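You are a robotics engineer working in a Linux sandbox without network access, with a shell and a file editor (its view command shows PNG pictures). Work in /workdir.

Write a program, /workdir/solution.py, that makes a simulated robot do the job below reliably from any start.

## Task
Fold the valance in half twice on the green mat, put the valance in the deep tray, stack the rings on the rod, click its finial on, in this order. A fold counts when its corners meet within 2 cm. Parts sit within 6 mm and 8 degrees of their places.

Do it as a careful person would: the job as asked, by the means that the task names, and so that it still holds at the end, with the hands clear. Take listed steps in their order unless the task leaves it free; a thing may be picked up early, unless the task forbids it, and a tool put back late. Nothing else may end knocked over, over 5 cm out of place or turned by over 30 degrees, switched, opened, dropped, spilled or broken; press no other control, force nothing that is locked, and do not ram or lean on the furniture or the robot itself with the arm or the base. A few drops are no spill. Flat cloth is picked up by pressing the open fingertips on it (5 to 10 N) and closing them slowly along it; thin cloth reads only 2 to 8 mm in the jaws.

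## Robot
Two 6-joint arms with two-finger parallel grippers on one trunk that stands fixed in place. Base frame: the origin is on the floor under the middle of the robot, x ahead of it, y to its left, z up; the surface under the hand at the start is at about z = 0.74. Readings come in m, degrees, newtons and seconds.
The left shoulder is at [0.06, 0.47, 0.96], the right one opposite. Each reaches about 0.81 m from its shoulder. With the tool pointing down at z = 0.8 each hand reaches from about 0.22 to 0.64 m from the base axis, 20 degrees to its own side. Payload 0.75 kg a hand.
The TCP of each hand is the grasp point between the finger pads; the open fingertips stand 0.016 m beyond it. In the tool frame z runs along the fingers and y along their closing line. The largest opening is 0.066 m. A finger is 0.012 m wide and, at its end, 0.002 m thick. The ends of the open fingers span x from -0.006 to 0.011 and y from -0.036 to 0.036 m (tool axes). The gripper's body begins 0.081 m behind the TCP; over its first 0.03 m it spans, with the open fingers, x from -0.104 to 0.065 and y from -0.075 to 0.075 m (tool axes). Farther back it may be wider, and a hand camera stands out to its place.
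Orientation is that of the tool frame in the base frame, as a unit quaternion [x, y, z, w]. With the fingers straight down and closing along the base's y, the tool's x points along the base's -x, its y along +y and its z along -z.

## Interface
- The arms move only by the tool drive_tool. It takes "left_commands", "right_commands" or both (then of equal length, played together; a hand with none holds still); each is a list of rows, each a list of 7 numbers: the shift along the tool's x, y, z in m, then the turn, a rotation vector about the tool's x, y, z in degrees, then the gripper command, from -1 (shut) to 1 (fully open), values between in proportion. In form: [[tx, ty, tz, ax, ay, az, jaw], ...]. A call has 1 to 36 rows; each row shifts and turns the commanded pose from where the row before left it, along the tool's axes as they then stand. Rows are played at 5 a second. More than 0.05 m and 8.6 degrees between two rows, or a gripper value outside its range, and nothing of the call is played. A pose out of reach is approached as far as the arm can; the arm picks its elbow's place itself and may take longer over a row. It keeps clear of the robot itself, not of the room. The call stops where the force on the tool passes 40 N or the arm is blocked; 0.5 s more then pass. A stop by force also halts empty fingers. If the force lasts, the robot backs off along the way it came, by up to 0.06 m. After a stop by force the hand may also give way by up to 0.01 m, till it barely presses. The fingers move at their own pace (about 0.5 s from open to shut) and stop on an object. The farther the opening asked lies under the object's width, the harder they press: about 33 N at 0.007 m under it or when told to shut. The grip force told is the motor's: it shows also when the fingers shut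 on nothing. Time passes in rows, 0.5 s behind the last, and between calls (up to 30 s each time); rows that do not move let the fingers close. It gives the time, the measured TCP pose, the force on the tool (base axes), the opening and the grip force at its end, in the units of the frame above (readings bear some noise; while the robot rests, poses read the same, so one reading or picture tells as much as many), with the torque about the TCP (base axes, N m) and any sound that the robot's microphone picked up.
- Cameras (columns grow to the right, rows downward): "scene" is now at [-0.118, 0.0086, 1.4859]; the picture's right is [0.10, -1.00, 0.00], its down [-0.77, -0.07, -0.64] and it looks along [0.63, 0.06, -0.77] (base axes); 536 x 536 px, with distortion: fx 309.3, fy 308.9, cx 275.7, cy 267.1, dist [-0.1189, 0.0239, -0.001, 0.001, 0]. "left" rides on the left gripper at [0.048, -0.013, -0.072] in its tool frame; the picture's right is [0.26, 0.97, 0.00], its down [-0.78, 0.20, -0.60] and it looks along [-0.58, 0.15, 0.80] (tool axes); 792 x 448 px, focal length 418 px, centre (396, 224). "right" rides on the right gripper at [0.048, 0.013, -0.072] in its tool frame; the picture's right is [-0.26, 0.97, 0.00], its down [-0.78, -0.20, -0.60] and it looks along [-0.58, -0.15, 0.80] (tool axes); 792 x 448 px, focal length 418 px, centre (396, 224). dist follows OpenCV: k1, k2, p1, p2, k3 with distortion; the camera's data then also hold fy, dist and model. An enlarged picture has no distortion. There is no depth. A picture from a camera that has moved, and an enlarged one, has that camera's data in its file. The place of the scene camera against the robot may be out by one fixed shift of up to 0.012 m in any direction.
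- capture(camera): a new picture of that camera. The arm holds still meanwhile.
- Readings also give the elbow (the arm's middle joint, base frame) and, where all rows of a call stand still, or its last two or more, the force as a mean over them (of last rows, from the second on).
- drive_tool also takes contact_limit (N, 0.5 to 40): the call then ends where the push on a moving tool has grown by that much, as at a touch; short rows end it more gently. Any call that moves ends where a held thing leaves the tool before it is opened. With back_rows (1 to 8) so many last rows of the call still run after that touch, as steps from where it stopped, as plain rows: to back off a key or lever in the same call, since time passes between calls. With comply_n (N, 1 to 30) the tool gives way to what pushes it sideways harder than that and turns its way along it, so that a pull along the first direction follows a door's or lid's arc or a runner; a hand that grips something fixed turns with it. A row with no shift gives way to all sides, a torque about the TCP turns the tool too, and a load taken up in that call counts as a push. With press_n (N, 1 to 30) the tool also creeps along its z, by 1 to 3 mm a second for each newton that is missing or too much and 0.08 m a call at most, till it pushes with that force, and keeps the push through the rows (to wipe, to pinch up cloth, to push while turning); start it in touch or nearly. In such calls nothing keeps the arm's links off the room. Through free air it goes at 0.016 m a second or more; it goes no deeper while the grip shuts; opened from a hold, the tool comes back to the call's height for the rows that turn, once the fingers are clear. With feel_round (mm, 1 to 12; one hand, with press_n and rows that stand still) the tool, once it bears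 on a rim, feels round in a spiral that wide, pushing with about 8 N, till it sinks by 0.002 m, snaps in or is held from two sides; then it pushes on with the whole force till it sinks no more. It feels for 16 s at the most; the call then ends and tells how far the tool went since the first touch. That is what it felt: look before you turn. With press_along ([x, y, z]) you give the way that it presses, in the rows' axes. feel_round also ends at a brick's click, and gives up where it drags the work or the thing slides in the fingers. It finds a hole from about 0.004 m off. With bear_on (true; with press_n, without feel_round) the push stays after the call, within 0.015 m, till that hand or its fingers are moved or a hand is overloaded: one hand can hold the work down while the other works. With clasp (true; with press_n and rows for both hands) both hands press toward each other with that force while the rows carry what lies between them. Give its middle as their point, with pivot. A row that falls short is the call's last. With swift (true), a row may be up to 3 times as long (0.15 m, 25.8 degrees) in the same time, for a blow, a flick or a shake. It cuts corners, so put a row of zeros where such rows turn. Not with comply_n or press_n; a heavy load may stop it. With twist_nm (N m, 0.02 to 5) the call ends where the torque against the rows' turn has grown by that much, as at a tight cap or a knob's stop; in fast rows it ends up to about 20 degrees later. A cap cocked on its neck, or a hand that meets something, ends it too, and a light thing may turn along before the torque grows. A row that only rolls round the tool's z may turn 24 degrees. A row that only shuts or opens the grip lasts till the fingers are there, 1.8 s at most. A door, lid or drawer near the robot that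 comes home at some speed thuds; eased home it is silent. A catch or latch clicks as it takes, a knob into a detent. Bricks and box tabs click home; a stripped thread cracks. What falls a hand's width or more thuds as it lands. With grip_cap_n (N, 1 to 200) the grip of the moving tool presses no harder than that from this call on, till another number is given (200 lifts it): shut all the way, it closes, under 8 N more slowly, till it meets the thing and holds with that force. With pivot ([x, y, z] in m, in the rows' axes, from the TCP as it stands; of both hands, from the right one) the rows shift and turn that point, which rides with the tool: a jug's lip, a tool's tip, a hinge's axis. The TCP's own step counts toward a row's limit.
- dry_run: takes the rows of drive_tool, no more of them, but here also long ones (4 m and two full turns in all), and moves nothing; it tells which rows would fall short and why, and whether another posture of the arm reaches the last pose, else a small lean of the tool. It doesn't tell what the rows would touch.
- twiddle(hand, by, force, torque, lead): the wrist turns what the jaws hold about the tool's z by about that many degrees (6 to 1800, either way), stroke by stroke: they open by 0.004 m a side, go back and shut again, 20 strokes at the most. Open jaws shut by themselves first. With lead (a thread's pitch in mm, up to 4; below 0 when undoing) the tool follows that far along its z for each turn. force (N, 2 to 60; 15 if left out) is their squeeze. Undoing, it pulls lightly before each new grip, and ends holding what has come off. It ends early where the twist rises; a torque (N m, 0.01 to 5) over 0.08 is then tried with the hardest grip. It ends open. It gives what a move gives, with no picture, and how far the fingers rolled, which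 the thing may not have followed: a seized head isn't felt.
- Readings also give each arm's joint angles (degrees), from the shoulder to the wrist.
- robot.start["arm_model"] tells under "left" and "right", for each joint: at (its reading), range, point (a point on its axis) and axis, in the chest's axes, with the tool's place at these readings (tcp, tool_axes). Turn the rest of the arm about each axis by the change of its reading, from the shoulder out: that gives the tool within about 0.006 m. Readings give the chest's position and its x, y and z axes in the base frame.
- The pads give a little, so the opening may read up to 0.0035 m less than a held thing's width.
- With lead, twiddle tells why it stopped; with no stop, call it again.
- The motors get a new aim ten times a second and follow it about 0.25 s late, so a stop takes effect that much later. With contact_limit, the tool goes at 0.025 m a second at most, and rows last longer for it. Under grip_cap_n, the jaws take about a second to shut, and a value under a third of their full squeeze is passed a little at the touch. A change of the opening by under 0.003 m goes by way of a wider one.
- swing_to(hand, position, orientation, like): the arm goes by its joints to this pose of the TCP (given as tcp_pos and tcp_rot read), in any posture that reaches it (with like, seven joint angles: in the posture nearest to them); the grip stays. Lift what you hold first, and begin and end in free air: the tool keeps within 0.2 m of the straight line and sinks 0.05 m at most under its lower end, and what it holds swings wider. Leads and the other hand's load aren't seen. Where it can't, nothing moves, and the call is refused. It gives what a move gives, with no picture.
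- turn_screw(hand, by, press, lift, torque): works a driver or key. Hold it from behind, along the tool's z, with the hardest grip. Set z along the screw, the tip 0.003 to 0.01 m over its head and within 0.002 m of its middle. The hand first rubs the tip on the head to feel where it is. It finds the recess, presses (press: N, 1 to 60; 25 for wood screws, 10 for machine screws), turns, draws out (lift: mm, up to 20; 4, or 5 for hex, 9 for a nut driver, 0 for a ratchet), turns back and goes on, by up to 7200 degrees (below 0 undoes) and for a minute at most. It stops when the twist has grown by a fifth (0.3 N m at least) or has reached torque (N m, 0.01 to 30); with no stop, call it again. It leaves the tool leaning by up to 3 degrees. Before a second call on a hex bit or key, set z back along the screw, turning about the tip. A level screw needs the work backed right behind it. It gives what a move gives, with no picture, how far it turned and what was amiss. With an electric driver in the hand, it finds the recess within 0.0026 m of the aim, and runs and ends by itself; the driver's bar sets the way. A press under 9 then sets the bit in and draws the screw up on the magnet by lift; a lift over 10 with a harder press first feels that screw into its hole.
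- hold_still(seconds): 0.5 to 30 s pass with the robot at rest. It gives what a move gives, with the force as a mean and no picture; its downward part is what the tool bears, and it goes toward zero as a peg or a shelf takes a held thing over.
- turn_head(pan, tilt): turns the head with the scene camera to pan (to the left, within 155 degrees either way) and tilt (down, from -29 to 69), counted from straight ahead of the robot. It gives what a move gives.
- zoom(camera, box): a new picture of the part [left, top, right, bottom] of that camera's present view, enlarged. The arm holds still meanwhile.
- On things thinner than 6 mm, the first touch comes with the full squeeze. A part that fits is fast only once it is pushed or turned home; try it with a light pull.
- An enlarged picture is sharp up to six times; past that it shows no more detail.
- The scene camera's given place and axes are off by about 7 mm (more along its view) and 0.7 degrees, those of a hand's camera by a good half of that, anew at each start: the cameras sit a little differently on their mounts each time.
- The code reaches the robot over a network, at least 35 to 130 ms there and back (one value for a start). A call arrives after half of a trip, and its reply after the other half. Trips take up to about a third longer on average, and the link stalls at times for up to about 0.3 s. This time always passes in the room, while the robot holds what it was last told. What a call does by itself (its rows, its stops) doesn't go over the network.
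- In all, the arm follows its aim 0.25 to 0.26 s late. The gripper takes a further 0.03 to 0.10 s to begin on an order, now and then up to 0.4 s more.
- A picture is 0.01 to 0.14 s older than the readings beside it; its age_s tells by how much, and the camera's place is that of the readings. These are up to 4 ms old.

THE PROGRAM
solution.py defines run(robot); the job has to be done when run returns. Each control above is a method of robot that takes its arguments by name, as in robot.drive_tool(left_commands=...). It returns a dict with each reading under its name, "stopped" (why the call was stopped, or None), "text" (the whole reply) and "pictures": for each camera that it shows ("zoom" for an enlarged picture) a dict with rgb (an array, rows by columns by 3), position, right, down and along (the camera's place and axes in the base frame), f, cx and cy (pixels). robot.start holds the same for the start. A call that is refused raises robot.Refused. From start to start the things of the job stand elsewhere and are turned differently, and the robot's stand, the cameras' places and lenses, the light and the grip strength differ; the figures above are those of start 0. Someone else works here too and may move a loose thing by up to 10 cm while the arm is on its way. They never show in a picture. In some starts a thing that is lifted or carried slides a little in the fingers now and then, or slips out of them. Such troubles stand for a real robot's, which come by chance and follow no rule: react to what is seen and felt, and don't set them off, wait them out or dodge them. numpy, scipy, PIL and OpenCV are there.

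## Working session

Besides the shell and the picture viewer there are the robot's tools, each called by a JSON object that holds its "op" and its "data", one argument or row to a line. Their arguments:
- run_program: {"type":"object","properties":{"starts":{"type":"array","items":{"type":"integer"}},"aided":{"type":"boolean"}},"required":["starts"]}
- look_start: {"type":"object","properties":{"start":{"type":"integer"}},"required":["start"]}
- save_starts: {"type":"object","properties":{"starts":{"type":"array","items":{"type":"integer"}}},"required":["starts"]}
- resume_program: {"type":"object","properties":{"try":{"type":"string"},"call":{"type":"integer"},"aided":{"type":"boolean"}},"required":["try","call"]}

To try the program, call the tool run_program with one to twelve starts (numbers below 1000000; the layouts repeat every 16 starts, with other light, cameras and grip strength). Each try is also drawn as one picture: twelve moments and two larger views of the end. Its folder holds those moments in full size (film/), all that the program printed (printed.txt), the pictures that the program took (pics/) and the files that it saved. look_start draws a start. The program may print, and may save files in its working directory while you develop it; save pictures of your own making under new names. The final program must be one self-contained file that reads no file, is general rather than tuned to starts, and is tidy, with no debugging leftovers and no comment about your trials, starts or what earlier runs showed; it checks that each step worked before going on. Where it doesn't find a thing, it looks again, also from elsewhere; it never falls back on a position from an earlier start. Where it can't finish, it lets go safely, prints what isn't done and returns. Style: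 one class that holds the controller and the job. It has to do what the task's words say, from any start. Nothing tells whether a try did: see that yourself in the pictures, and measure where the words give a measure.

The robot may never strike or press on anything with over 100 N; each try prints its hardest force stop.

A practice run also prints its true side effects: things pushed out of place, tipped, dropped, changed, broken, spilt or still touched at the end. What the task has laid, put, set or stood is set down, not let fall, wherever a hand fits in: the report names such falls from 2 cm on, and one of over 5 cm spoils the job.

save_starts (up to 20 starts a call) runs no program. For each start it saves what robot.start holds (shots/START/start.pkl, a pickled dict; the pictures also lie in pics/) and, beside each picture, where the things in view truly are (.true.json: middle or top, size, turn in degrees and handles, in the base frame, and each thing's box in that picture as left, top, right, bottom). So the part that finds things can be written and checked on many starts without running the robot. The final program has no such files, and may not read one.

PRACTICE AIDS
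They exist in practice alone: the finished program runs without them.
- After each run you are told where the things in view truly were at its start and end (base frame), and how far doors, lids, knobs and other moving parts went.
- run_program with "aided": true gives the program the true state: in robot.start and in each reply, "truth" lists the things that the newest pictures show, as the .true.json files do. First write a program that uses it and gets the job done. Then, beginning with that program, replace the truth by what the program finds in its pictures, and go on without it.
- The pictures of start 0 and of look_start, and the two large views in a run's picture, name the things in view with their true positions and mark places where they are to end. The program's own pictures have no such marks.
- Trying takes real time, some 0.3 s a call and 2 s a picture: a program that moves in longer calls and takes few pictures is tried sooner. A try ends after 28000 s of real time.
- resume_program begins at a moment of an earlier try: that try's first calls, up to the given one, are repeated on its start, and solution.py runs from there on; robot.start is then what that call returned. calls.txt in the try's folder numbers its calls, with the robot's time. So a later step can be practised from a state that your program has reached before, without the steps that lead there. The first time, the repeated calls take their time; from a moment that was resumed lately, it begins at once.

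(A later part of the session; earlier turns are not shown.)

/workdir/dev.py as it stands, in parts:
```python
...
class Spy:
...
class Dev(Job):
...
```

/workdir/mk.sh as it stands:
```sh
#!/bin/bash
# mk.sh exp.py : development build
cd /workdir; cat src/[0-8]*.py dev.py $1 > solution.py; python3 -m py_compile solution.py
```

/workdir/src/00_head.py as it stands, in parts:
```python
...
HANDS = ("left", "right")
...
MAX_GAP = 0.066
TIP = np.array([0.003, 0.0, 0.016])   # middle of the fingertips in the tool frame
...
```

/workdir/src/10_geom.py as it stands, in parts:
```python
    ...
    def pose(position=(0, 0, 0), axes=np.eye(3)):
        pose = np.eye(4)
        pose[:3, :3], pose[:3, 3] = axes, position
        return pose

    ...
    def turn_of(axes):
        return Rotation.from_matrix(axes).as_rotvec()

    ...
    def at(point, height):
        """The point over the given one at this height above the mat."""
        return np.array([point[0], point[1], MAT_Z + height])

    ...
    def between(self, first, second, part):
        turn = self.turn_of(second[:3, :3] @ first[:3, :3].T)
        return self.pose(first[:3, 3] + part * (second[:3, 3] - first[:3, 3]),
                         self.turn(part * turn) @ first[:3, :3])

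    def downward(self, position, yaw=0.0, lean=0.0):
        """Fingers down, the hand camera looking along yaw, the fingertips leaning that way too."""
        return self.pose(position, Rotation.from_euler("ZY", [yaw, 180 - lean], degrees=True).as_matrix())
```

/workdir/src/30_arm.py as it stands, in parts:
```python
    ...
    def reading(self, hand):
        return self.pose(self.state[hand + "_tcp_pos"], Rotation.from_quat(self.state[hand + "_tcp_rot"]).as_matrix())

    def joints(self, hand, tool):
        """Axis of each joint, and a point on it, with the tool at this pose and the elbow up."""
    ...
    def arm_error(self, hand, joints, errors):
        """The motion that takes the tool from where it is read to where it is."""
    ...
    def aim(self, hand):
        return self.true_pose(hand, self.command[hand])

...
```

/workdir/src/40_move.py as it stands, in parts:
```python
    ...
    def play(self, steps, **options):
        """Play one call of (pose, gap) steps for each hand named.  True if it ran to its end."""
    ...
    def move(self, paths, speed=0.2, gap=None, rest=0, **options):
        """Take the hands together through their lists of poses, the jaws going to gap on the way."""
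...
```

```bash
cd /workdir; cat > e3.py <<'EOF'
def run(robot):
    j=Dev(Spy(robot)); j.verbose=False
    def dq(h,a,b):
        J=np.array([np.r_[np.cross(ax,a[:3,3]-o),ax] for ax,o in j.joints(h,a)]).T
        return np.degrees(np.linalg.solve(J,np.r_[b[:3,3]-a[:3,3],j.turn_of(b[:3,:3]@a[:3,:3].T)]))
    for h,s in zip(HANDS,(1,-1)):
        P=j.downward(j.at((0.34,0.2*s),0.18),10*s)
        j.state=j.robot.swing_to(hand=h,position=P[:3,3].tolist(),orientation=Rotation.from_matrix(P[:3,:3]).as_quat().tolist())
        j.command[h]=P; print(j.state['t'],dq(h,P,j.reading(h)),[l for l in j.state['text'].split('\n') if not l.startswith(('t:','left_','right_','chest','head'))])
    D=[]
    for r,lean in ((0.28,0),(0.40,0),(0.52,0),(0.66,32)):
        base={h:j.downward(j.at(j.shoulder[h][:2]+r*np.array([np.cos(0.55),-s*np.sin(0.55)]),0.17),-s*31.5,lean) for h,s in zip(HANDS,(1,-1))}
        j.move(base)
        for k,v in enumerate(([1,1,1,1,1,1],[-1,-1,-1,-1,-1,-1],[1,-1,1,-1,1,-1],[-1,1,-1,1,-1,1],[1,1,-1,-1,1,1],[-1,-1,1,1,-1,-1])):
            goal={}
            for h in HANDS:
                e=np.zeros(19); e[:6]=np.radians(v)*2.5
                t=base[h]@j.pose(-TIP); goal[h]=j.arm_error(h,j.joints(h,t),e)@base[h]
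            prev=dict(j.command)
            n=3 if k%3 else 6
            j.play({h:[(j.between(j.aim(h),goal[h],(i+1)/n),MAX_GAP) for i in range(n)] for h in HANDS})
            for h in HANDS: D.append((h,r,dq(h,prev[h],j.command[h]),dq(h,j.command[h],j.reading(h)),j.state[h+'_contact_force']))
    pickle.dump(D,open('D.pkl','wb'))
EOF
./mk.sh e3.py
```

```text
(no output)
```

{"op": "run_program", "data": {
  "starts": [21,38]
}}

```text
start 21: the program ran to its end; ended at 42 s after 30 calls; force stops 0; side effects: none; picture: runs/006_start21/film.png
truly, at the start (base frame, m): valance middle [0.434, 0.012, 0.746], its own corners [[0.379, -0.011, 0.742], [0.331, -0.234, 0.745], [0.425, 0.038, 0.754], [0.553, 0.255, 0.742]], 60% lying open; green mat top [0.612, 0.019, 0.74], turned -90.0 degrees; order tray top [0.449, -0.379, 0.745], turned -82.0 degrees; curtain ring rod middle [0.546, 0.359, 0.785], turned -87.0 degrees; curtain ring middle [0.371, 0.455, 0.745], turned -76.0 degrees; curtain ring middle [0.284, 0.34, 0.75], turned -44.0 degrees; curtain ring middle [0.39, 0.335, 0.75], turned -100.0 degrees; curtain ring middle [0.304, 0.263, 0.75], turned -14.0 degrees; curtain ring middle [0.315, 0.565, 0.745], turned -18.0 degrees; ball finial middle [0.418, 0.263, 0.76], turned -94.0 degrees; curtain ring tray middle [0.349, 0.303, 0.744], turned -94.0 degrees; deep tray middle [0.449, -0.379, 0.755], turned -82.0 degrees
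truly, at the end (base frame, m): valance middle [0.434, 0.012, 0.746], its own corners [[0.379, -0.011, 0.742], [0.331, -0.234, 0.745], [0.425, 0.038, 0.754], [0.553, 0.255, 0.742]], 60% lying open; green mat top [0.612, 0.019, 0.74], turned -90.0 degrees; order tray top [0.449, -0.379, 0.745], turned -82.0 degrees; curtain ring rod middle [0.546, 0.359, 0.785], turned -87.0 degrees; curtain ring middle [0.371, 0.455, 0.745], turned -76.0 degrees; curtain ring middle [0.284, 0.34, 0.75], turned -44.0 degrees; curtain ring middle [0.39, 0.335, 0.75], turned -100.0 degrees; curtain ring middle [0.304, 0.263, 0.75], turned -14.0 degrees; curtain ring middle [0.315, 0.565, 0.745], turned -18.0 degrees; ball finial middle [0.418, 0.263, 0.76], turned -94.0 degrees; deep tray middle [0.449, -0.379, 0.755], turned -82.0 degrees; curtain ring tray middle [0.349, 0.303, 0.744], turned -94.0 degrees
1.4 [ 0.2  0.2  0.1 -0.2  0.2  0.7] []
3.0 [ 0.1  1.7 -0.2  0.1  0.4  0.2] []

start 38: the program ran to its end; ended at 43 s after 30 calls; force stops 0; side effects: none; picture: runs/006_start38/film.png
truly, at the start (base frame, m): valance middle [0.484, 0.111, 0.746], its own corners [[0.429, 0.089, 0.742], [0.381, -0.135, 0.745], [0.475, 0.137, 0.754], [0.603, 0.355, 0.742]], 60% lying open; green mat top [0.662, 0.119, 0.74], turned -90.0 degrees; order tray top [0.496, -0.274, 0.745], turned -95.0 degrees; curtain ring rod middle [0.617, 0.416, 0.785], turned -116.0 degrees; curtain ring middle [0.311, 0.45, 0.75], turned -90.0 degrees; curtain ring middle [0.484, 0.541, 0.745], turned -103.0 degrees; curtain ring middle [0.311, 0.38, 0.75], turned -69.0 degrees; curtain ring middle [0.364, 0.548, 0.745], turned -85.0 degrees; curtain ring middle [0.575, 0.513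, 0.745], turned 91.0 degrees; ball finial middle [0.436, 0.362, 0.76], turned -115.0 degrees; curtain ring tray middle [0.38, 0.414, 0.744], turned -90.0 degrees; deep tray middle [0.496, -0.274, 0.755], turned -95.0 degrees
truly, at the end (base frame, m): valance middle [0.484, 0.111, 0.746], its own corners [[0.429, 0.089, 0.742], [0.381, -0.135, 0.745], [0.475, 0.137, 0.754], [0.603, 0.355, 0.742]], 60% lying open; green mat top [0.662, 0.119, 0.74], turned -90.0 degrees; order tray top [0.496, -0.274, 0.745], turned -95.0 degrees; curtain ring rod middle [0.617, 0.416, 0.785], turned -116.0 degrees; curtain ring middle [0.311, 0.45, 0.75], turned -90.0 degrees; curtain ring middle [0.484, 0.541, 0.745], turned -103.0 degrees; curtain ring middle [0.311, 0.38, 0.75], turned -69.0 degrees; curtain ring middle [0.364, 0.548, 0.745], turned -85.0 degrees; curtain ring middle [0.575, 0.513, 0.745], turned 91.0 degrees; ball finial middle [0.436, 0.362, 0.76], turned -115.0 degrees; deep tray middle [0.496, -0.274, 0.755], turned -95.0 degrees; thread guide post middle [0.56, -0.52, 0.766], turned -90.0 degrees; curtain ring tray middle [0.38, 0.414, 0.744], turned -90.0 degrees; bobbin cover middle [0.495, -0.525, 0.758], turned -90.0 degrees; pin rack middle [0.52, -0.555, 0.749], turned -90.0 degrees
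1.3 [ 0.2  0.4  0.6 -0.1  0.7  0.7] []
3.2 [ 0.4  1.5  0.  -0.1  0.1  0.3] []
```

```bash
cd /workdir; python3 - <<'EOF'
import pickle,glob,numpy as np
np.set_printoptions(precision=2,suppress=True,linewidth=170)
for f in sorted(glob.glob('runs/006*/D.pkl')):
    D=pickle.load(open(f,'rb'))
    for hand in ('left','right'):
        for r in (0.28,0.4,0.52,0.66):
            d=np.array([x[2] for x in D if x[0]==hand and x[1]==r]); e=np.array([x[3] for x in D if x[0]==hand and x[1]==r])
            print(f[5:16],hand[0],r,'+',np.array([e[d[:,k]>2,k].mean() for k in range(6)]),'-',np.array([e[d[:,k]<-2,k].mean() for k in range(6)]),'sd',np.array([e[d[:,k]>2,k].std()+e[d[:,k]<-2,k].std() for k in range(6)])/2)
EOF
```

```text
006_start21 l 0.28 + [-0.4   0.05  0.11 -0.27 -0.3  -0.25] - [0.39 0.99 1.13 0.35 0.22 0.24] sd [0.13 0.08 0.11 0.07 0.05 0.11]
006_start21 l 0.4 + [-0.33  0.27  0.13 -0.19 -0.27 -0.5 ] - [0.31 1.62 1.16 0.1  0.18 0.48] sd [0.05 0.04 0.06 0.12 0.08 0.13]
006_start21 l 0.52 + [-0.22  0.52  0.17 -0.16 -0.28 -0.32] - [0.12 1.96 1.42 0.34 0.3  0.21] sd [0.06 0.16 0.25 0.06 0.23 0.09]
006_start21 l 0.66 + [-0.19  0.47  0.39 -0.35  0.01 -0.21] - [0.11 2.07 1.48 0.21 0.13 0.41] sd [0.09 0.02 0.13 0.08 0.14 0.11]
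006_start21 r 0.28 + [-0.29  0.05 -0.01 -0.19  0.01 -0.37] - [0.19 0.98 1.14 0.3  0.16 0.08] sd [0.11 0.09 0.03 0.05 0.13 0.14]
006_start21 r 0.4 + [-0.31  0.43  0.12 -0.21 -0.1  -0.38] - [0.14 1.41 1.2  0.19 0.21 0.45] sd [0.07 0.09 0.24 0.06 0.22 0.16]
006_start21 r 0.52 + [-0.2   0.43  0.26 -0.22 -0.11 -0.3 ] - [0.04 1.89 1.28 0.16 0.07 0.49] sd [0.12 0.07 0.16 0.17 0.13 0.1 ]
006_start21 r 0.66 + [-0.11  0.27  0.74 -0.1  -0.33 -0.33] - [-0.    2.11  1.68  0.35  0.16 -0.02] sd [0.08 0.11 0.16 0.07 0.33 0.13]
006_start38 l 0.28 + [-0.39  0.05  0.06 -0.22 -0.2  -0.19] - [ 0.49  0.9   1.13 -0.01  0.19  0.64] sd [0.11 0.04 0.05 0.1  0.12 0.07]
006_start38 l 0.4 + [-0.35  0.18  0.36 -0.29 -0.37 -0.31] - [0.4  1.47 1.28 0.32 0.04 0.59] sd [0.05 0.07 0.18 0.05 0.14 0.11]
006_start38 l 0.52 + [-0.31  0.38  0.32 -0.24 -0.07 -0.27] - [0.31 1.94 1.25 0.26 0.11 0.59] sd [0.04 0.08 0.09 0.11 0.09 0.03]
006_start38 l 0.66 + [-0.24  0.43  0.8  -0.19 -0.36 -0.29] - [ 0.12  1.72  1.61  0.18 -0.12  0.24] sd [0.13 0.25 0.22 0.04 0.34 0.14]
006_start38 r 0.28 + [-0.28  0.16 -0.1  -0.21 -0.05 -0.3 ] - [0.46 1.08 1.12 0.12 0.24 0.65] sd [0.09 0.03 0.05 0.1  0.14 0.05]
006_start38 r 0.4 + [-0.4   0.36  0.03 -0.32 -0.24 -0.28] - [0.33 1.57 1.03 0.19 0.25 0.56] sd [0.04 0.04 0.04 0.17 0.12 0.06]
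006_start38 r 0.52 + [-0.2   0.45  0.46 -0.38 -0.38 -0.14] - [0.32 2.14 1.06 0.3  0.25 0.59] sd [0.08 0.03 0.31 0.12 0.2  0.12]
006_start38 r 0.66 + [-0.22  0.18  0.95 -0.21 -0.48 -0.47] - [ 0.14  1.59  2.03 -0.14 -0.05  0.48] sd [0.1  0.19 0.06 0.12 0.17 0.1 ]
```

```bash
cd /workdir && ls && cat src/00_head.py src/10_geom.py src/20_cam.py
```

```text
__pycache__
base.py
dev.py
e1.py
e2.py
e3.py
fitarm.py
grid.py
mk.sh
pics
runs
sheet.py
shots
solution.py
src
start0
t.py
t_cal.py
t_fr.py
tips.py
tools.py
v
"""Open out and fold a valance, lay it in the deep tray, stack the rings on the rod, click the finial on.

All places are kept in the frame of the cutting mat, whose printed grid serves to correct the
cameras and, through the hand cameras, the arms.  Poses are 4 x 4 matrices; a hand's pose is that
of the point between its fingertips.
"""
import cv2
import numpy as np
from scipy import ndimage
from scipy.optimize import least_squares
from scipy.spatial.transform import Rotation

HANDS = ("left", "right")
UP = np.array([0.0, 0.0, 1.0])
MAT_Z = 0.74
GRID = 0.05
MAX_GAP = 0.066
TIP = np.array([0.003, 0.0, 0.016])   # middle of the fingertips in the tool frame
REACH = 0.585                         # shoulder to wrist, with the elbow still a little bent


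class Failed(Exception):
    """A step could not be finished."""


class Job:
    def __init__(self, robot):
        self.robot = robot
        self.state = robot.start
        self.phase = None                                  # where the grid's lines lie
        self.scene_error = np.eye(4)
        self.scene_known = False
        self.shoulder, self.links = {}, {}
        for hand in HANDS:
            model = robot.start["arm_model"][hand]
            points = np.array([model["point"][i] for i in (1, 3, 5)] + [model["tcp"]])
            self.shoulder[hand] = points[0] + robot.start["chest position"]
            self.links[hand] = np.linalg.norm(np.diff(points, axis=0), axis=1)
        self.errors = {hand: np.zeros(19) for hand in HANDS}
        self.sightings = {hand: [] for hand in HANDS}
        self.tip_pixels = {}
        self.command = {hand: self.reading(hand) for hand in HANDS}
        self.gap = {hand: MAX_GAP for hand in HANDS}

    # ------------------------------------------------------------------ geometry

    @staticmethod
    def pose(position=(0, 0, 0), axes=np.eye(3)):
        pose = np.eye(4)
        pose[:3, :3], pose[:3, 3] = axes, position
        return pose

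    @staticmethod
    def turn(vector):
        return cv2.Rodrigues(np.asarray(vector, float))[0]

    @staticmethod
    def turn_of(axes):
        return Rotation.from_matrix(axes).as_rotvec()

    @staticmethod
    def unit(vector):
        vector = np.asarray(vector, float)
        return vector / max(np.linalg.norm(vector), 1e-12)

    @staticmethod
    def at(point, height):
        """The point over the given one at this height above the mat."""
        return np.array([point[0], point[1], MAT_Z + height])

    @staticmethod
    def left_of(direction):
        return np.array([-direction[1], direction[0]])

    def shifted(self, pose, shift):
        return self.pose(pose[:3, 3] + shift, pose[:3, :3])

    def between(self, first, second, part):
        turn = self.turn_of(second[:3, :3] @ first[:3, :3].T)
        return self.pose(first[:3, 3] + part * (second[:3, 3] - first[:3, 3]),
                         self.turn(part * turn) @ first[:3, :3])

    def downward(self, position, yaw=0.0, lean=0.0):
        """Fingers down, the hand camera looking along yaw, the fingertips leaning that way too."""
        return self.pose(position, Rotation.from_euler("ZY", [yaw, 180 - lean], degrees=True).as_matrix())

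    # ------------------------------------------------------------------ cameras

    def camera_pose(self, picture):
        axes = np.stack([picture["right"], picture["down"], picture["along"]], axis=1)
        return self.pose(picture["position"], Rotation.from_matrix(axes).as_matrix())

    @staticmethod
    def rays(view, pixels):
        """Directions of pixels in the camera's own axes."""
        pixels = np.asarray(pixels, float).reshape(-1, 2) + 0.5
        return np.c_[(pixels - (view["cx"], view["cy"])) / view["f"], np.ones(len(pixels))]

    @staticmethod
    def project(view, points):
        local = (np.asarray(points, float) - view["pose"][:3, 3]) @ view["pose"][:3, :3]
        depth = np.maximum(local[..., 2:], 1e-3)
        return local[..., :2] / depth * view["f"] + (view["cx"] - 0.5, view["cy"] - 0.5)

    def on_level(self, view, pixels, height):
        """Where the rays of pixels meet the level at this height above the mat."""
        rays = self.rays(view, pixels) @ view["pose"][:3, :3].T
        origin = view["pose"][:3, 3]
        return origin + rays * (MAT_Z + height - origin[2]) / np.minimum(rays[:, 2:], -1e-3)

    @staticmethod
    def is_mat(rgb):
        red, green, blue = cv2.split(cv2.GaussianBlur(rgb.astype(np.float32), (0, 0), 0.8) + 2)
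        return (green > 1.08 * red) & (green > 1.08 * blue) & (green > 22)

    def grid_marks(self, view):
        """Rays to the middles of the mat's lines, and the normals of the planes that hold the lines."""
        inside = ndimage.binary_erosion(self.is_mat(view["rgb"]), iterations=5)
        if inside.sum() < 500:
            return np.zeros((0, 3)), np.zeros((0, 3))
        level = np.log(view["rgb"].astype(np.float32).sum(axis=2) + 30)
        gx, gy, gxx, gxy, gyy = (ndimage.gaussian_filter(level, 1.6, order=order)
                                 for order in ((0, 1), (1, 0), (0, 2), (1, 1), (2, 0)))
        weight = np.hypot((gxx - gyy) / 2, gxy) * inside * (gxx + gyy < 0)
        angle = np.arctan2(-cv2.GaussianBlur(2 * gxy * weight, (0, 0), 3),
                           -cv2.GaussianBlur((gxx - gyy) * weight, (0, 0), 3)) / 2
        nx, ny = np.cos(angle), np.sin(angle)
        bend = gxx * nx * nx + 2 * gxy * nx * ny + gyy * ny * ny
        offset = -(gx * nx + gy * ny) / np.minimum(bend, -1e-9)
        crest = inside & (bend < -3 * np.median(np.abs(bend[inside]))) & (np.abs(offset) < 0.6)
        _, labels, stats, _ = cv2.connectedComponentsWithStats(crest.astype(np.uint8))
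        crest &= (stats[:, 4] >= 10)[labels]
        rows, columns = np.nonzero(crest)
        pixels = np.c_[columns + (offset * nx)[crest], rows + (offset * ny)[crest]]
        rays = self.rays(view, pixels)
        normals = np.cross(rays, self.rays(view, pixels + np.c_[-ny[crest], nx[crest]]))
        return rays, normals / np.linalg.norm(normals, axis=1, keepdims=True)

    def level_by_grid(self, rays, normals, axes):
        """Camera axes in which the mat's lines run along x and y."""
        for width in (0.12, 0.08, 0.05, 0.04, 0.03, 0.03):
            turned = normals @ axes.T
            along = np.eye(3)[(np.abs(turned[:, 1]) < np.abs(turned[:, 0])).astype(int)]
            miss = (turned * along).sum(axis=1)
            weight = ((rays @ axes.T)[:, 2] < -0.3) / (1 + (miss / width) ** 2) ** 2
            slope = np.cross(turned, along)
            step = np.linalg.solve(slope.T @ (slope * weight[:, None]) + 0.3 * np.eye(3), slope.T @ (weight * miss))
            axes = self.turn(-step) @ axes
        return axes

    def fit_grid(self, views, guess, rough):
        """The pose near the guess from which the views show the mat's grid, or None."""
        rays, normals = (np.vstack(part) for part in zip(*map(self.grid_marks, views)))
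        if len(rays) < 300:
            return None
        axes = self.level_by_grid(rays, normals, guess[:3, :3]) if rough else guess[:3, :3]
        turned = np.abs(normals @ axes.T)[:, :2]
        keep = (turned.min(axis=1) < 0.12) & ((rays @ axes.T)[:, 2] < -0.35)
        rays, across = rays[keep], turned[keep].argmax(axis=1)
        if np.bincount(across, minlength=2).min() < 100:
            return None
        each, sides = np.arange(len(rays)), np.eye(3)[across]
        down = rays @ axes.T
        spread = down[:, :2] / -down[:, 2:]
        heights = guess[2, 3] - MAT_Z + np.arange(-0.025, 0.025, 0.001)
        waves = np.exp(2j * np.pi / GRID * np.outer(heights, spread[each, across]) - (spread ** 2).sum(axis=1) / 2)
        sums = waves @ sides[:, :2]
        best = np.abs(sums).sum(axis=1).argmax()
        place = np.r_[-np.angle(sums[best]) * GRID / (2 * np.pi), heights[best]]
        for width in (8, 6, 4, 3, 2, 1.5, 1, 1):
            down = rays @ axes.T
            spread = down[:, :2] / -down[:, 2:]
            slant = spread[each, across]
            miss = (place[across] + place[2] * slant + GRID / 2) % GRID - GRID / 2
            pixel = place[2] * np.sqrt((1 + (spread ** 2).sum(axis=1)) * (1 + slant ** 2)) / views[0]["f"]
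            weight = 1 / (pixel * (1 + (miss / width / np.maximum(0.001, 0.7 * pixel)) ** 2)) ** 2
            push = place[2] * (sides + np.outer(slant, UP)) / -down[:, 2:]
            slope = np.c_[np.cross(down, push), sides[:, :2], slant]
            normal = slope.T @ (slope * weight[:, None]) + 1e3 * np.eye(6)
            step = -np.linalg.solve(normal, slope.T @ (weight * miss))
            axes, place = self.turn(step[:3]) @ axes, place + step[3:]
        doubt = np.sqrt(np.diag(np.linalg.inv(normal)))
        if np.mean(np.abs(miss) < 1.2 * pixel) < 0.9 or doubt[:3].max() > 0.002 or doubt[3:].max() > 0.0012:
            return None
        if self.phase is None:
            self.phase = guess[:2, 3] - place[:2]
        shift = (place[:2] + self.phase - guess[:2, 3] + GRID / 2) % GRID - GRID / 2
        return self.pose(self.at(guess[:2, 3] + shift, place[2]), axes)
```

```bash
cd /workdir && cat src/30_arm.py src/40_move.py dev.py mk.sh sheet.py tools.py
```

```text
    # ------------------------------------------------------------------ arm model

    def reading(self, hand):
        return self.pose(self.state[hand + "_tcp_pos"], Rotation.from_quat(self.state[hand + "_tcp_rot"]).as_matrix())

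    def joints(self, hand, tool):
        """Axis of each joint, and a point on it, with the tool at this pose and the elbow up."""
        upper, fore, palm = self.links[hand]
        shoulder, wrist = self.shoulder[hand], tool[:3, 3] - palm * tool[:3, 2]
        span = min(np.linalg.norm(wrist - shoulder), upper + fore - 1e-4)
        out = self.unit(wrist - shoulder)
        hinge = self.unit(np.cross(UP, out))
        foot = (span ** 2 + upper ** 2 - fore ** 2) / (2 * span)
        elbow = shoulder + foot * out + np.sqrt(max(upper ** 2 - foot ** 2, 0)) * np.cross(out, hinge)
        forearm = self.unit(wrist - elbow)
        return [(UP, shoulder), (hinge, shoulder), (hinge, elbow), (forearm, wrist),
                (self.unit(np.cross(forearm, tool[:3, 2])), wrist), (tool[:3, 2], wrist)]

    def arm_error(self, hand, joints, errors):
        """The motion that takes the tool from where it is read to where it is."""
        shoulder, elbow = joints[0][1], joints[2][1]
        tilt = self.turn([*errors[9:11], 0])
        motion = self.pose(shoulder - tilt @ shoulder + errors[6:9], tilt)
        stretch = {2: errors[11] * self.unit(elbow - shoulder), 3: errors[12] * joints[3][0]}
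        for index, (axis, point) in enumerate(joints):
            turn = self.turn(axis * errors[index])
            motion = motion @ self.pose(point - turn @ point + stretch.get(index, 0), turn)
        return motion

    def true_pose(self, hand, read):
        return self.arm_error(hand, self.joints(hand, read), self.errors[hand]) @ read @ self.pose(TIP)

    def command_for(self, hand, pose):
        tool = read = pose @ self.pose(-TIP)
        for _ in range(4):
            read = np.linalg.inv(self.arm_error(hand, self.joints(hand, read), self.errors[hand])) @ tool
        return read

    def where(self, hand):
        return self.true_pose(hand, self.reading(hand))

    def aim(self, hand):
        return self.true_pose(hand, self.command[hand])

    def mounted(self, mount, errors):
        """The hand camera's true pose in the tool frame, from the one that is told."""
        return self.pose(mount[:3, 3] + errors[13:16], self.turn(errors[16:19]) @ mount[:3, :3])

    def fit_arm(self, hand):
        """Joint offsets, link lengths and camera mount that explain all that the hand camera has seen."""
        usual = np.repeat([0.03, 0.06, 0.008, 0.005, 0.001, 0.005, 0.007], [3, 3, 3, 2, 2, 3, 3])

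        def misses(errors):
            parts = [errors / usual]
            for read, joints, mount, seen in self.sightings[hand]:
                camera = self.arm_error(hand, joints, errors) @ read @ self.mounted(mount, errors)
                parts += [(camera[:3, 3] - seen[:3, 3]) / 0.0004,
                          cv2.Rodrigues(camera[:3, :3] @ seen[:3, :3].T)[0].ravel() / 0.0015]
            if hand in self.tip_pixels:
                view, pixels = self.tip_pixels[hand]
                camera = dict(view, pose=self.mounted(view["mount"], errors))
                parts.append((self.project(camera, self.tip_corners(hand)) - pixels).ravel() / 2)
            return np.concatenate(parts)

        self.errors[hand] = least_squares(misses, self.errors[hand], x_scale=usual, loss="soft_l1", f_scale=2,
                                          max_nfev=15).x

    @staticmethod
    def tip_corners(hand):
        """The four inner corners of the open fingertips in the tool frame."""
        side = (MAX_GAP / 2 + 0.0006) * (1 if hand == "left" else -1)
        return TIP + [(0.0048, -side, 0), (-0.0048, -side, 0), (0.0048, side, 0), (-0.0048, side, 0)]

    def find_tips(self, hand, views):
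        """Find the open fingertips: what stays dark in views of different backgrounds."""
        rgb = np.array([cv2.GaussianBlur(view["rgb"], (0, 0), 0.7) for view in views], np.float32)
        green = np.sort(rgb[..., 1] - 0.5 * rgb[..., 0], axis=0)[-2]
        dark = green < 0.55 * np.median(green[:60])
        flip = 1 if hand == "left" else -1
        expected = self.project(dict(views[0], pose=self.mounted(views[0]["mount"], self.errors[hand])),
                                self.tip_corners(hand))
        rows, columns = np.nonzero(ndimage.binary_opening(dark))
        points, pixels = np.c_[columns, rows], []
        for near, way in zip(expected, ((1, -1), (1, 0.25), (-0.3, -1), (-1, -0.15))):
            close = points[np.abs(points - near).max(axis=1) < 55]
            if not len(close):
                return
            score = close @ (way[0] * flip, way[1])
            pixels.append(close[score > score.max() - 0.7].mean(axis=0))
        if np.abs(pixels - expected).max() < 45:
            self.tip_pixels[hand] = ({key: views[0][key] for key in ("f", "cx", "cy", "mount")}, np.array(pixels))

    # ------------------------------------------------------------------ moving

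    def row(self, start, end, gap):
        shift = start[:3, :3].T @ (end[:3, 3] - start[:3, 3])
        turn = np.degrees(self.turn_of(start[:3, :3].T @ end[:3, :3]))
        return [float(value) for value in (*shift, *turn, np.clip(2 * gap / MAX_GAP - 1, -1, 1))]

    def play(self, steps, **options):
        """Play one call of (pose, gap) steps for each hand named.  True if it ran to its end."""
        commands, ends = {}, {}
        for hand, own in steps.items():
            poses = [self.command[hand]] + [self.command_for(hand, pose) for pose, _ in own]
            commands[hand + "_commands"] = [self.row(start, end, gap)
                                            for start, end, (_, gap) in zip(poses, poses[1:], own)]
            ends[hand] = poses[-1]
        self.state = self.robot.drive_tool(**commands, **options)
        whole = not self.state["stopped"] and "out of reach" not in self.state["text"]
        for hand, own in steps.items():
            self.command[hand] = ends[hand] if whole and "press_n" not in options else self.reading(hand)
            self.gap[hand] = own[-1][1]
        return whole

    def move(self, paths, speed=0.2, gap=None, rest=0, **options):
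        """Take the hands together through their lists of poses, the jaws going to gap on the way."""
        poses = {hand: [self.aim(hand)] + (path if isinstance(path, list) else [path]) for hand, path in paths.items()}
        steps = {hand: [] for hand in paths}
        for leg in range(len(next(iter(poses.values()))) - 1):
            count = 1
            for own in poses.values():
                angle = np.linalg.norm(self.turn_of(own[leg][:3, :3].T @ own[leg + 1][:3, :3]))
                length = np.linalg.norm(own[leg + 1][:3, 3] - own[leg][:3, 3])
                count = max(count, int(np.ceil(np.degrees(angle) / 8 - 1e-3)), int(np.ceil(5 * length / speed - 1e-3)))
            for hand, own in poses.items():
                steps[hand] += [(self.between(own[leg], own[leg + 1], (index + 1) / count),
                                 self.gap[hand] if gap is None else gap) for index in range(count)]
        steps = {hand: own + own[-1:] * rest for hand, own in steps.items()}
        for first in range(0, len(next(iter(steps.values()))), 36):
            if not self.play({hand: own[first:first + 36] for hand, own in steps.items()}, **options):
                return False
        return True

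    def settle(self, goals, within=0.001, tries=4):
        """Take out what the joints' friction has left between the hands and their goals."""
        for _ in range(tries):
            misses = {hand: goal[:3, 3] - self.where(hand)[:3, 3] for hand, goal in goals.items()}
            if max(np.linalg.norm(miss) for miss in misses.values()) < within:
                break
            self.move({hand: self.pose(self.aim(hand)[:3, 3] + np.clip(miss, -0.008, 0.008), goals[hand][:3, :3])
                       for hand, miss in misses.items()})

    def grip(self, hands, gap, rows=1, **options):
        """Bring the jaws to this gap, evenly over so many rows."""
        return self.play({hand: [(self.aim(hand), own) for own in np.linspace(self.gap[hand], gap, rows + 1)[1:]]
                          for hand in hands}, **options)

    # ------------------------------------------------------------------ looking

    def hand_view(self, hand, learn=True):
        """A picture of a hand's camera with its true pose; the grid in it improves the arm's model."""
        picture = self.robot.capture(camera=hand)["pictures"][hand]
        read, told = self.reading(hand), self.camera_pose(picture)
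        mount, joints = np.linalg.inv(read) @ told, self.joints(hand, read)
        guess = self.arm_error(hand, joints, self.errors[hand]) @ read @ self.mounted(mount, self.errors[hand])
        view = dict(picture, mount=mount, pose=guess)
        seen = self.fit_grid([view], guess, rough=len(self.sightings[hand]) < 2)
        if seen is not None:
            view["pose"] = seen
            if learn:
                self.sightings[hand].append((read, joints, mount, seen))
                self.fit_arm(hand)
        return view

    def scene_view(self, centre, size):
        """An enlarged picture of the scene camera that is about size wide at centre."""
        head = self.head
        local = (centre - head["pose"][:3, 3]) @ head["pose"][:3, :3]
        lens = np.array([[head["f"], 0, head["cx"]], [0, head.get("fy", head["f"]), head["cy"]], [0, 0, 1]])
        middle = cv2.projectPoints(local[None], np.zeros(3), np.zeros(3), lens, head.get("dist"))[0].ravel()
        limits = np.array(head["rgb"].shape[1::-1])
        half = np.clip(size / 2 * head["f"] / local[2], limits.min() / 12, limits.min() / 2)
        middle = np.clip(middle, half, limits - half)
        box = [int(round(value)) for value in (*(middle - half), *(middle + half))]
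        picture = self.robot.zoom(camera="scene", box=box)["pictures"]["zoom"]
        return dict(picture, pose=self.camera_pose(picture) @ self.scene_error)

    def top_view(self, view, centre, size, height=0.0, pixel=0.001):
        """The view redrawn from above, and the place on the mat of each of its pixels."""
        steps = (np.arange(int(size / pixel)) + 0.5) * pixel - size / 2
        places = np.stack(np.meshgrid(centre[0] - steps, centre[1] - steps, indexing="ij"), axis=-1)
        pixels = self.project(view, np.dstack([places, np.full(places.shape[:2], MAT_Z + height)])).astype(np.float32)
        return cv2.remap(view["rgb"], pixels[..., 0], pixels[..., 1], cv2.INTER_LINEAR), places

    def rest_pose(self, hand):
        side = 1 if hand == "left" else -1
        return self.downward(self.at((0.24, 0.44 * side), 0.3), -15 * side)

    def calibrate(self):
        """Show each hand camera the mat from several poses, then set the scene camera right."""
        self.head = dict(self.robot.start["pictures"]["scene"])
        self.head["pose"] = self.camera_pose(self.head)
        views = {hand: [] for hand in HANDS}
        for x, y, height, yaw, lean in ((0.34, 0.18, 0.19, 10, 0), (0.56, 0.17, 0.15, -25, 25), (0.56, 0.3, 0.16, -70, 0),
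                                        (0.42, 0.4, 0.15, -110, 0), (0.3, 0.3, 0.15, -45, -12)):
            self.move({hand: self.downward(self.at((x, y * side), height), yaw * side, lean)
                       for hand, side in zip(HANDS, (1, -1))}, gap=MAX_GAP, rest=1)
            for hand in HANDS:
                views[hand].append(self.hand_view(hand))
        for hand in HANDS:
            self.find_tips(hand, views[hand])
            self.fit_arm(hand)
        self.move({hand: self.rest_pose(hand) for hand in HANDS})
        views = [self.scene_view(self.at(centre, 0), 0.5) for centre in ((0.5, 0.3), (0.55, -0.15))]
        seen = self.fit_grid(views, views[0]["pose"], rough=False)
        self.scene_error = np.linalg.inv(views[0]["pose"]) @ seen


# ---- development harness
import pickle, time, os
np.set_printoptions(precision=1, suppress=True, linewidth=200)
class Spy:
    def __init__(s, r, n=0): s.r=r; s.n=n; s.start=r.start; s.Refused=r.Refused; s.last=r.start
    def __getattr__(s, k):
        f=getattr(s.r,k)
        def g(**kw):
            s.n+=1; s.last=f(**kw); return s.last
        return g
class Dev(Job):
    verbose=True
    def play(self, steps, **o):
        t0=time.time()
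        ok=super().play(steps, **o)
        if self.verbose or not ok:
            for h in steps:
                w=self.where(h); g=steps[h][-1][0]
                print(f"#{self.robot.n} t={self.state['t']:.0f} ({time.time()-t0:.0f}s) {h[0]} n={len(steps[h])} at",(w[:3,3]-[0,0,MAT_Z])*1000,'err',(w-g)[:3,3]*1000,np.degrees(self.turn_of(w[:3,:3]@g[:3,:3].T)),'F',self.state[h+'_contact_force'],f"gap {self.state[h+'_finger_gap']*1000:.1f} {self.state[h+'_grasp_force']}",o or '',self.state['stopped'] or '')
        extra=[l for l in self.state['text'].split('\n') if not l.startswith(('t:','left_','right_','chest','head pan','left joints allow','right joints allow'))]
        if extra: print('    TEXT',extra)
        return ok
    def checkpoint(self,name):
        d={k:v for k,v in self.__dict__.items() if k not in('robot',)}
        d['_n']=self.robot.n
        pickle.dump(d,open(f'ck_{name}.pkl','wb')); print('CHECKPOINT',name,'call',self.robot.n)
    @classmethod
    def restore(cls,robot,path):
        d=pickle.load(open(path,'rb')); j=cls.__new__(cls); j.robot=Spy(robot,d.pop('_n')); j.__dict__.update(d); return j
    def truth(self,name='valance'):
        return [t for t in self.robot.last.get('truth',[]) if t['name']==name]
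    def off(self):
        return np.r_[(self.phase-[0.002,0.0275]+0.025)%0.05-0.025,0]
    def tc(self,label=''):
        t=self.truth()
        if not t: return None
        c=np.array(t[0]['own_corners'])+self.off()
        print('TRUTH',label,((c-[0,0,MAT_Z])*1000).round().astype(int).tolist(),'top',t[0]['top_z'],'open',t[0].get('lies_open'),{k:v for k,v in t[0].items() if k not in('name','centre','corners','top_z','own_corners','lies_open','box')} or '')
        return c
    def snap(self,name,centre=(0.45,0.05),size=0.7,hands=()):
        self.shots=getattr(self,'shots',0)+1
        if size:
            v=self.scene_view(self.at(centre,0),size); cv2.imwrite(f's{self.shots:02d}_{name}.png',v['rgb'][...,::-1]); pickle.dump(v,open(f's{self.shots:02d}_{name}.pkl','wb'))
            c=self.tc(name)
        for h in hands:
            v=self.hand_view(h,learn=False); cv2.imwrite(f's{self.shots:02d}_{name}_{h[0]}.png',v['rgb'][...,::-1]); pickle.dump(v,open(f's{self.shots:02d}_{name}_{h[0]}.pkl','wb'))
        return c if size else None
    def report(self):
        for h in HANDS:
            e=self.errors[h]; print(h,len(self.sightings[h]),h in self.tip_pixels,np.degrees(e[:6]),e[6:9]*1e3,np.degrees(e[9:11]),e[11:13]*1e3,e[13:16]*1e3,np.degrees(e[16:]))
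        print('phase',self.phase*1000,'scene',self.head['pose'][:3,:3]@self.scene_error[:3,3]*1000,np.degrees(self.turn_of(self.scene_error[:3,:3])))
#!/bin/bash
# mk.sh exp.py : development build
cd /workdir; cat src/[0-8]*.py dev.py $1 > solution.py; python3 -m py_compile solution.py
import sys,glob,cv2,numpy as np,os
run=sorted(glob.glob(f'/workdir/runs/{sys.argv[1]}*'))[-1]; pat=sys.argv[2] if len(sys.argv)>2 else 's*.png'; H=int(sys.argv[3]) if len(sys.argv)>3 else 400
fs=sorted(sum((glob.glob(run+'/'+p) for p in pat.split(',')),[])); rows=[[]]; W=1700
for f in fs:
    im=cv2.imread(f); k=H/im.shape[0]*(1 if im.shape[1]<1.3*im.shape[0] else 0.8); im=cv2.resize(im,None,fx=k,fy=k,interpolation=cv2.INTER_AREA if k<1 else cv2.INTER_CUBIC)
    im=cv2.copyMakeBorder(im,0,max(0,H-im.shape[0]),0,2,0)[:H]
    cv2.putText(im,os.path.basename(f)[:-4],(4,16),0,0.55,(0,255,255),2)
    if sum(x.shape[1] for x in rows[-1])+im.shape[1]>W: rows.append([])
    rows[-1].append(im)
rows=[np.hstack(r) for r in rows]; W=max(r.shape[1] for r in rows)
cv2.imwrite('/workdir/v/t.png',np.vstack([cv2.copyMakeBorder(r,0,0,0,W-r.shape[1],0) for r in rows])); print(run,len(fs))
import numpy as np, cv2, json, pickle, glob
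from scipy.spatial.transform import Rotation as Rot
np.set_printoptions(precision=4, suppress=True, linewidth=160)
def loadpic(path):
    p=json.load(open(path.replace('.png','.json')))
    p={k:(np.array(v) if isinstance(v,list) else v) for k,v in p.items()}
    p['rgb']=cv2.imread(path)[...,::-1].copy()
    return p
def project(p,P):
    d=np.asarray(P,float)-p['position']
    z=d@p['along']; x=d@p['right']/z; y=d@p['down']/z
    if p.get('dist') is not None:
        k1,k2,p1,p2,k3=p['dist']; r=x*x+y*y; g=1+k1*r+k2*r*r+k3*r**3
        x,y=x*g+2*p1*x*y+p2*(r+2*x*x), y*g+p1*(r+2*y*y)+2*p2*x*y
    return np.stack([p['f']*x+p['cx'],p.get('fy',p['f'])*y+p['cy']],-1)
def top(p,x0,x1,y0,y1,res=0.001,z=0.74):
    X,Y=np.meshgrid(np.arange(x1,x0,-res),np.arange(y1,y0,-res),indexing='ij')
    uv=project(p,np.stack([X,Y,0*X+z],-1)).astype(np.float32)-0.5
    return cv2.remap(p['rgb'],uv[...,0],uv[...,1],cv2.INTER_CUBIC)
def save(name,rgb): cv2.imwrite('/workdir/v/'+name+'.png',rgb[...,::-1] if rgb.ndim==3 else rgb)
```

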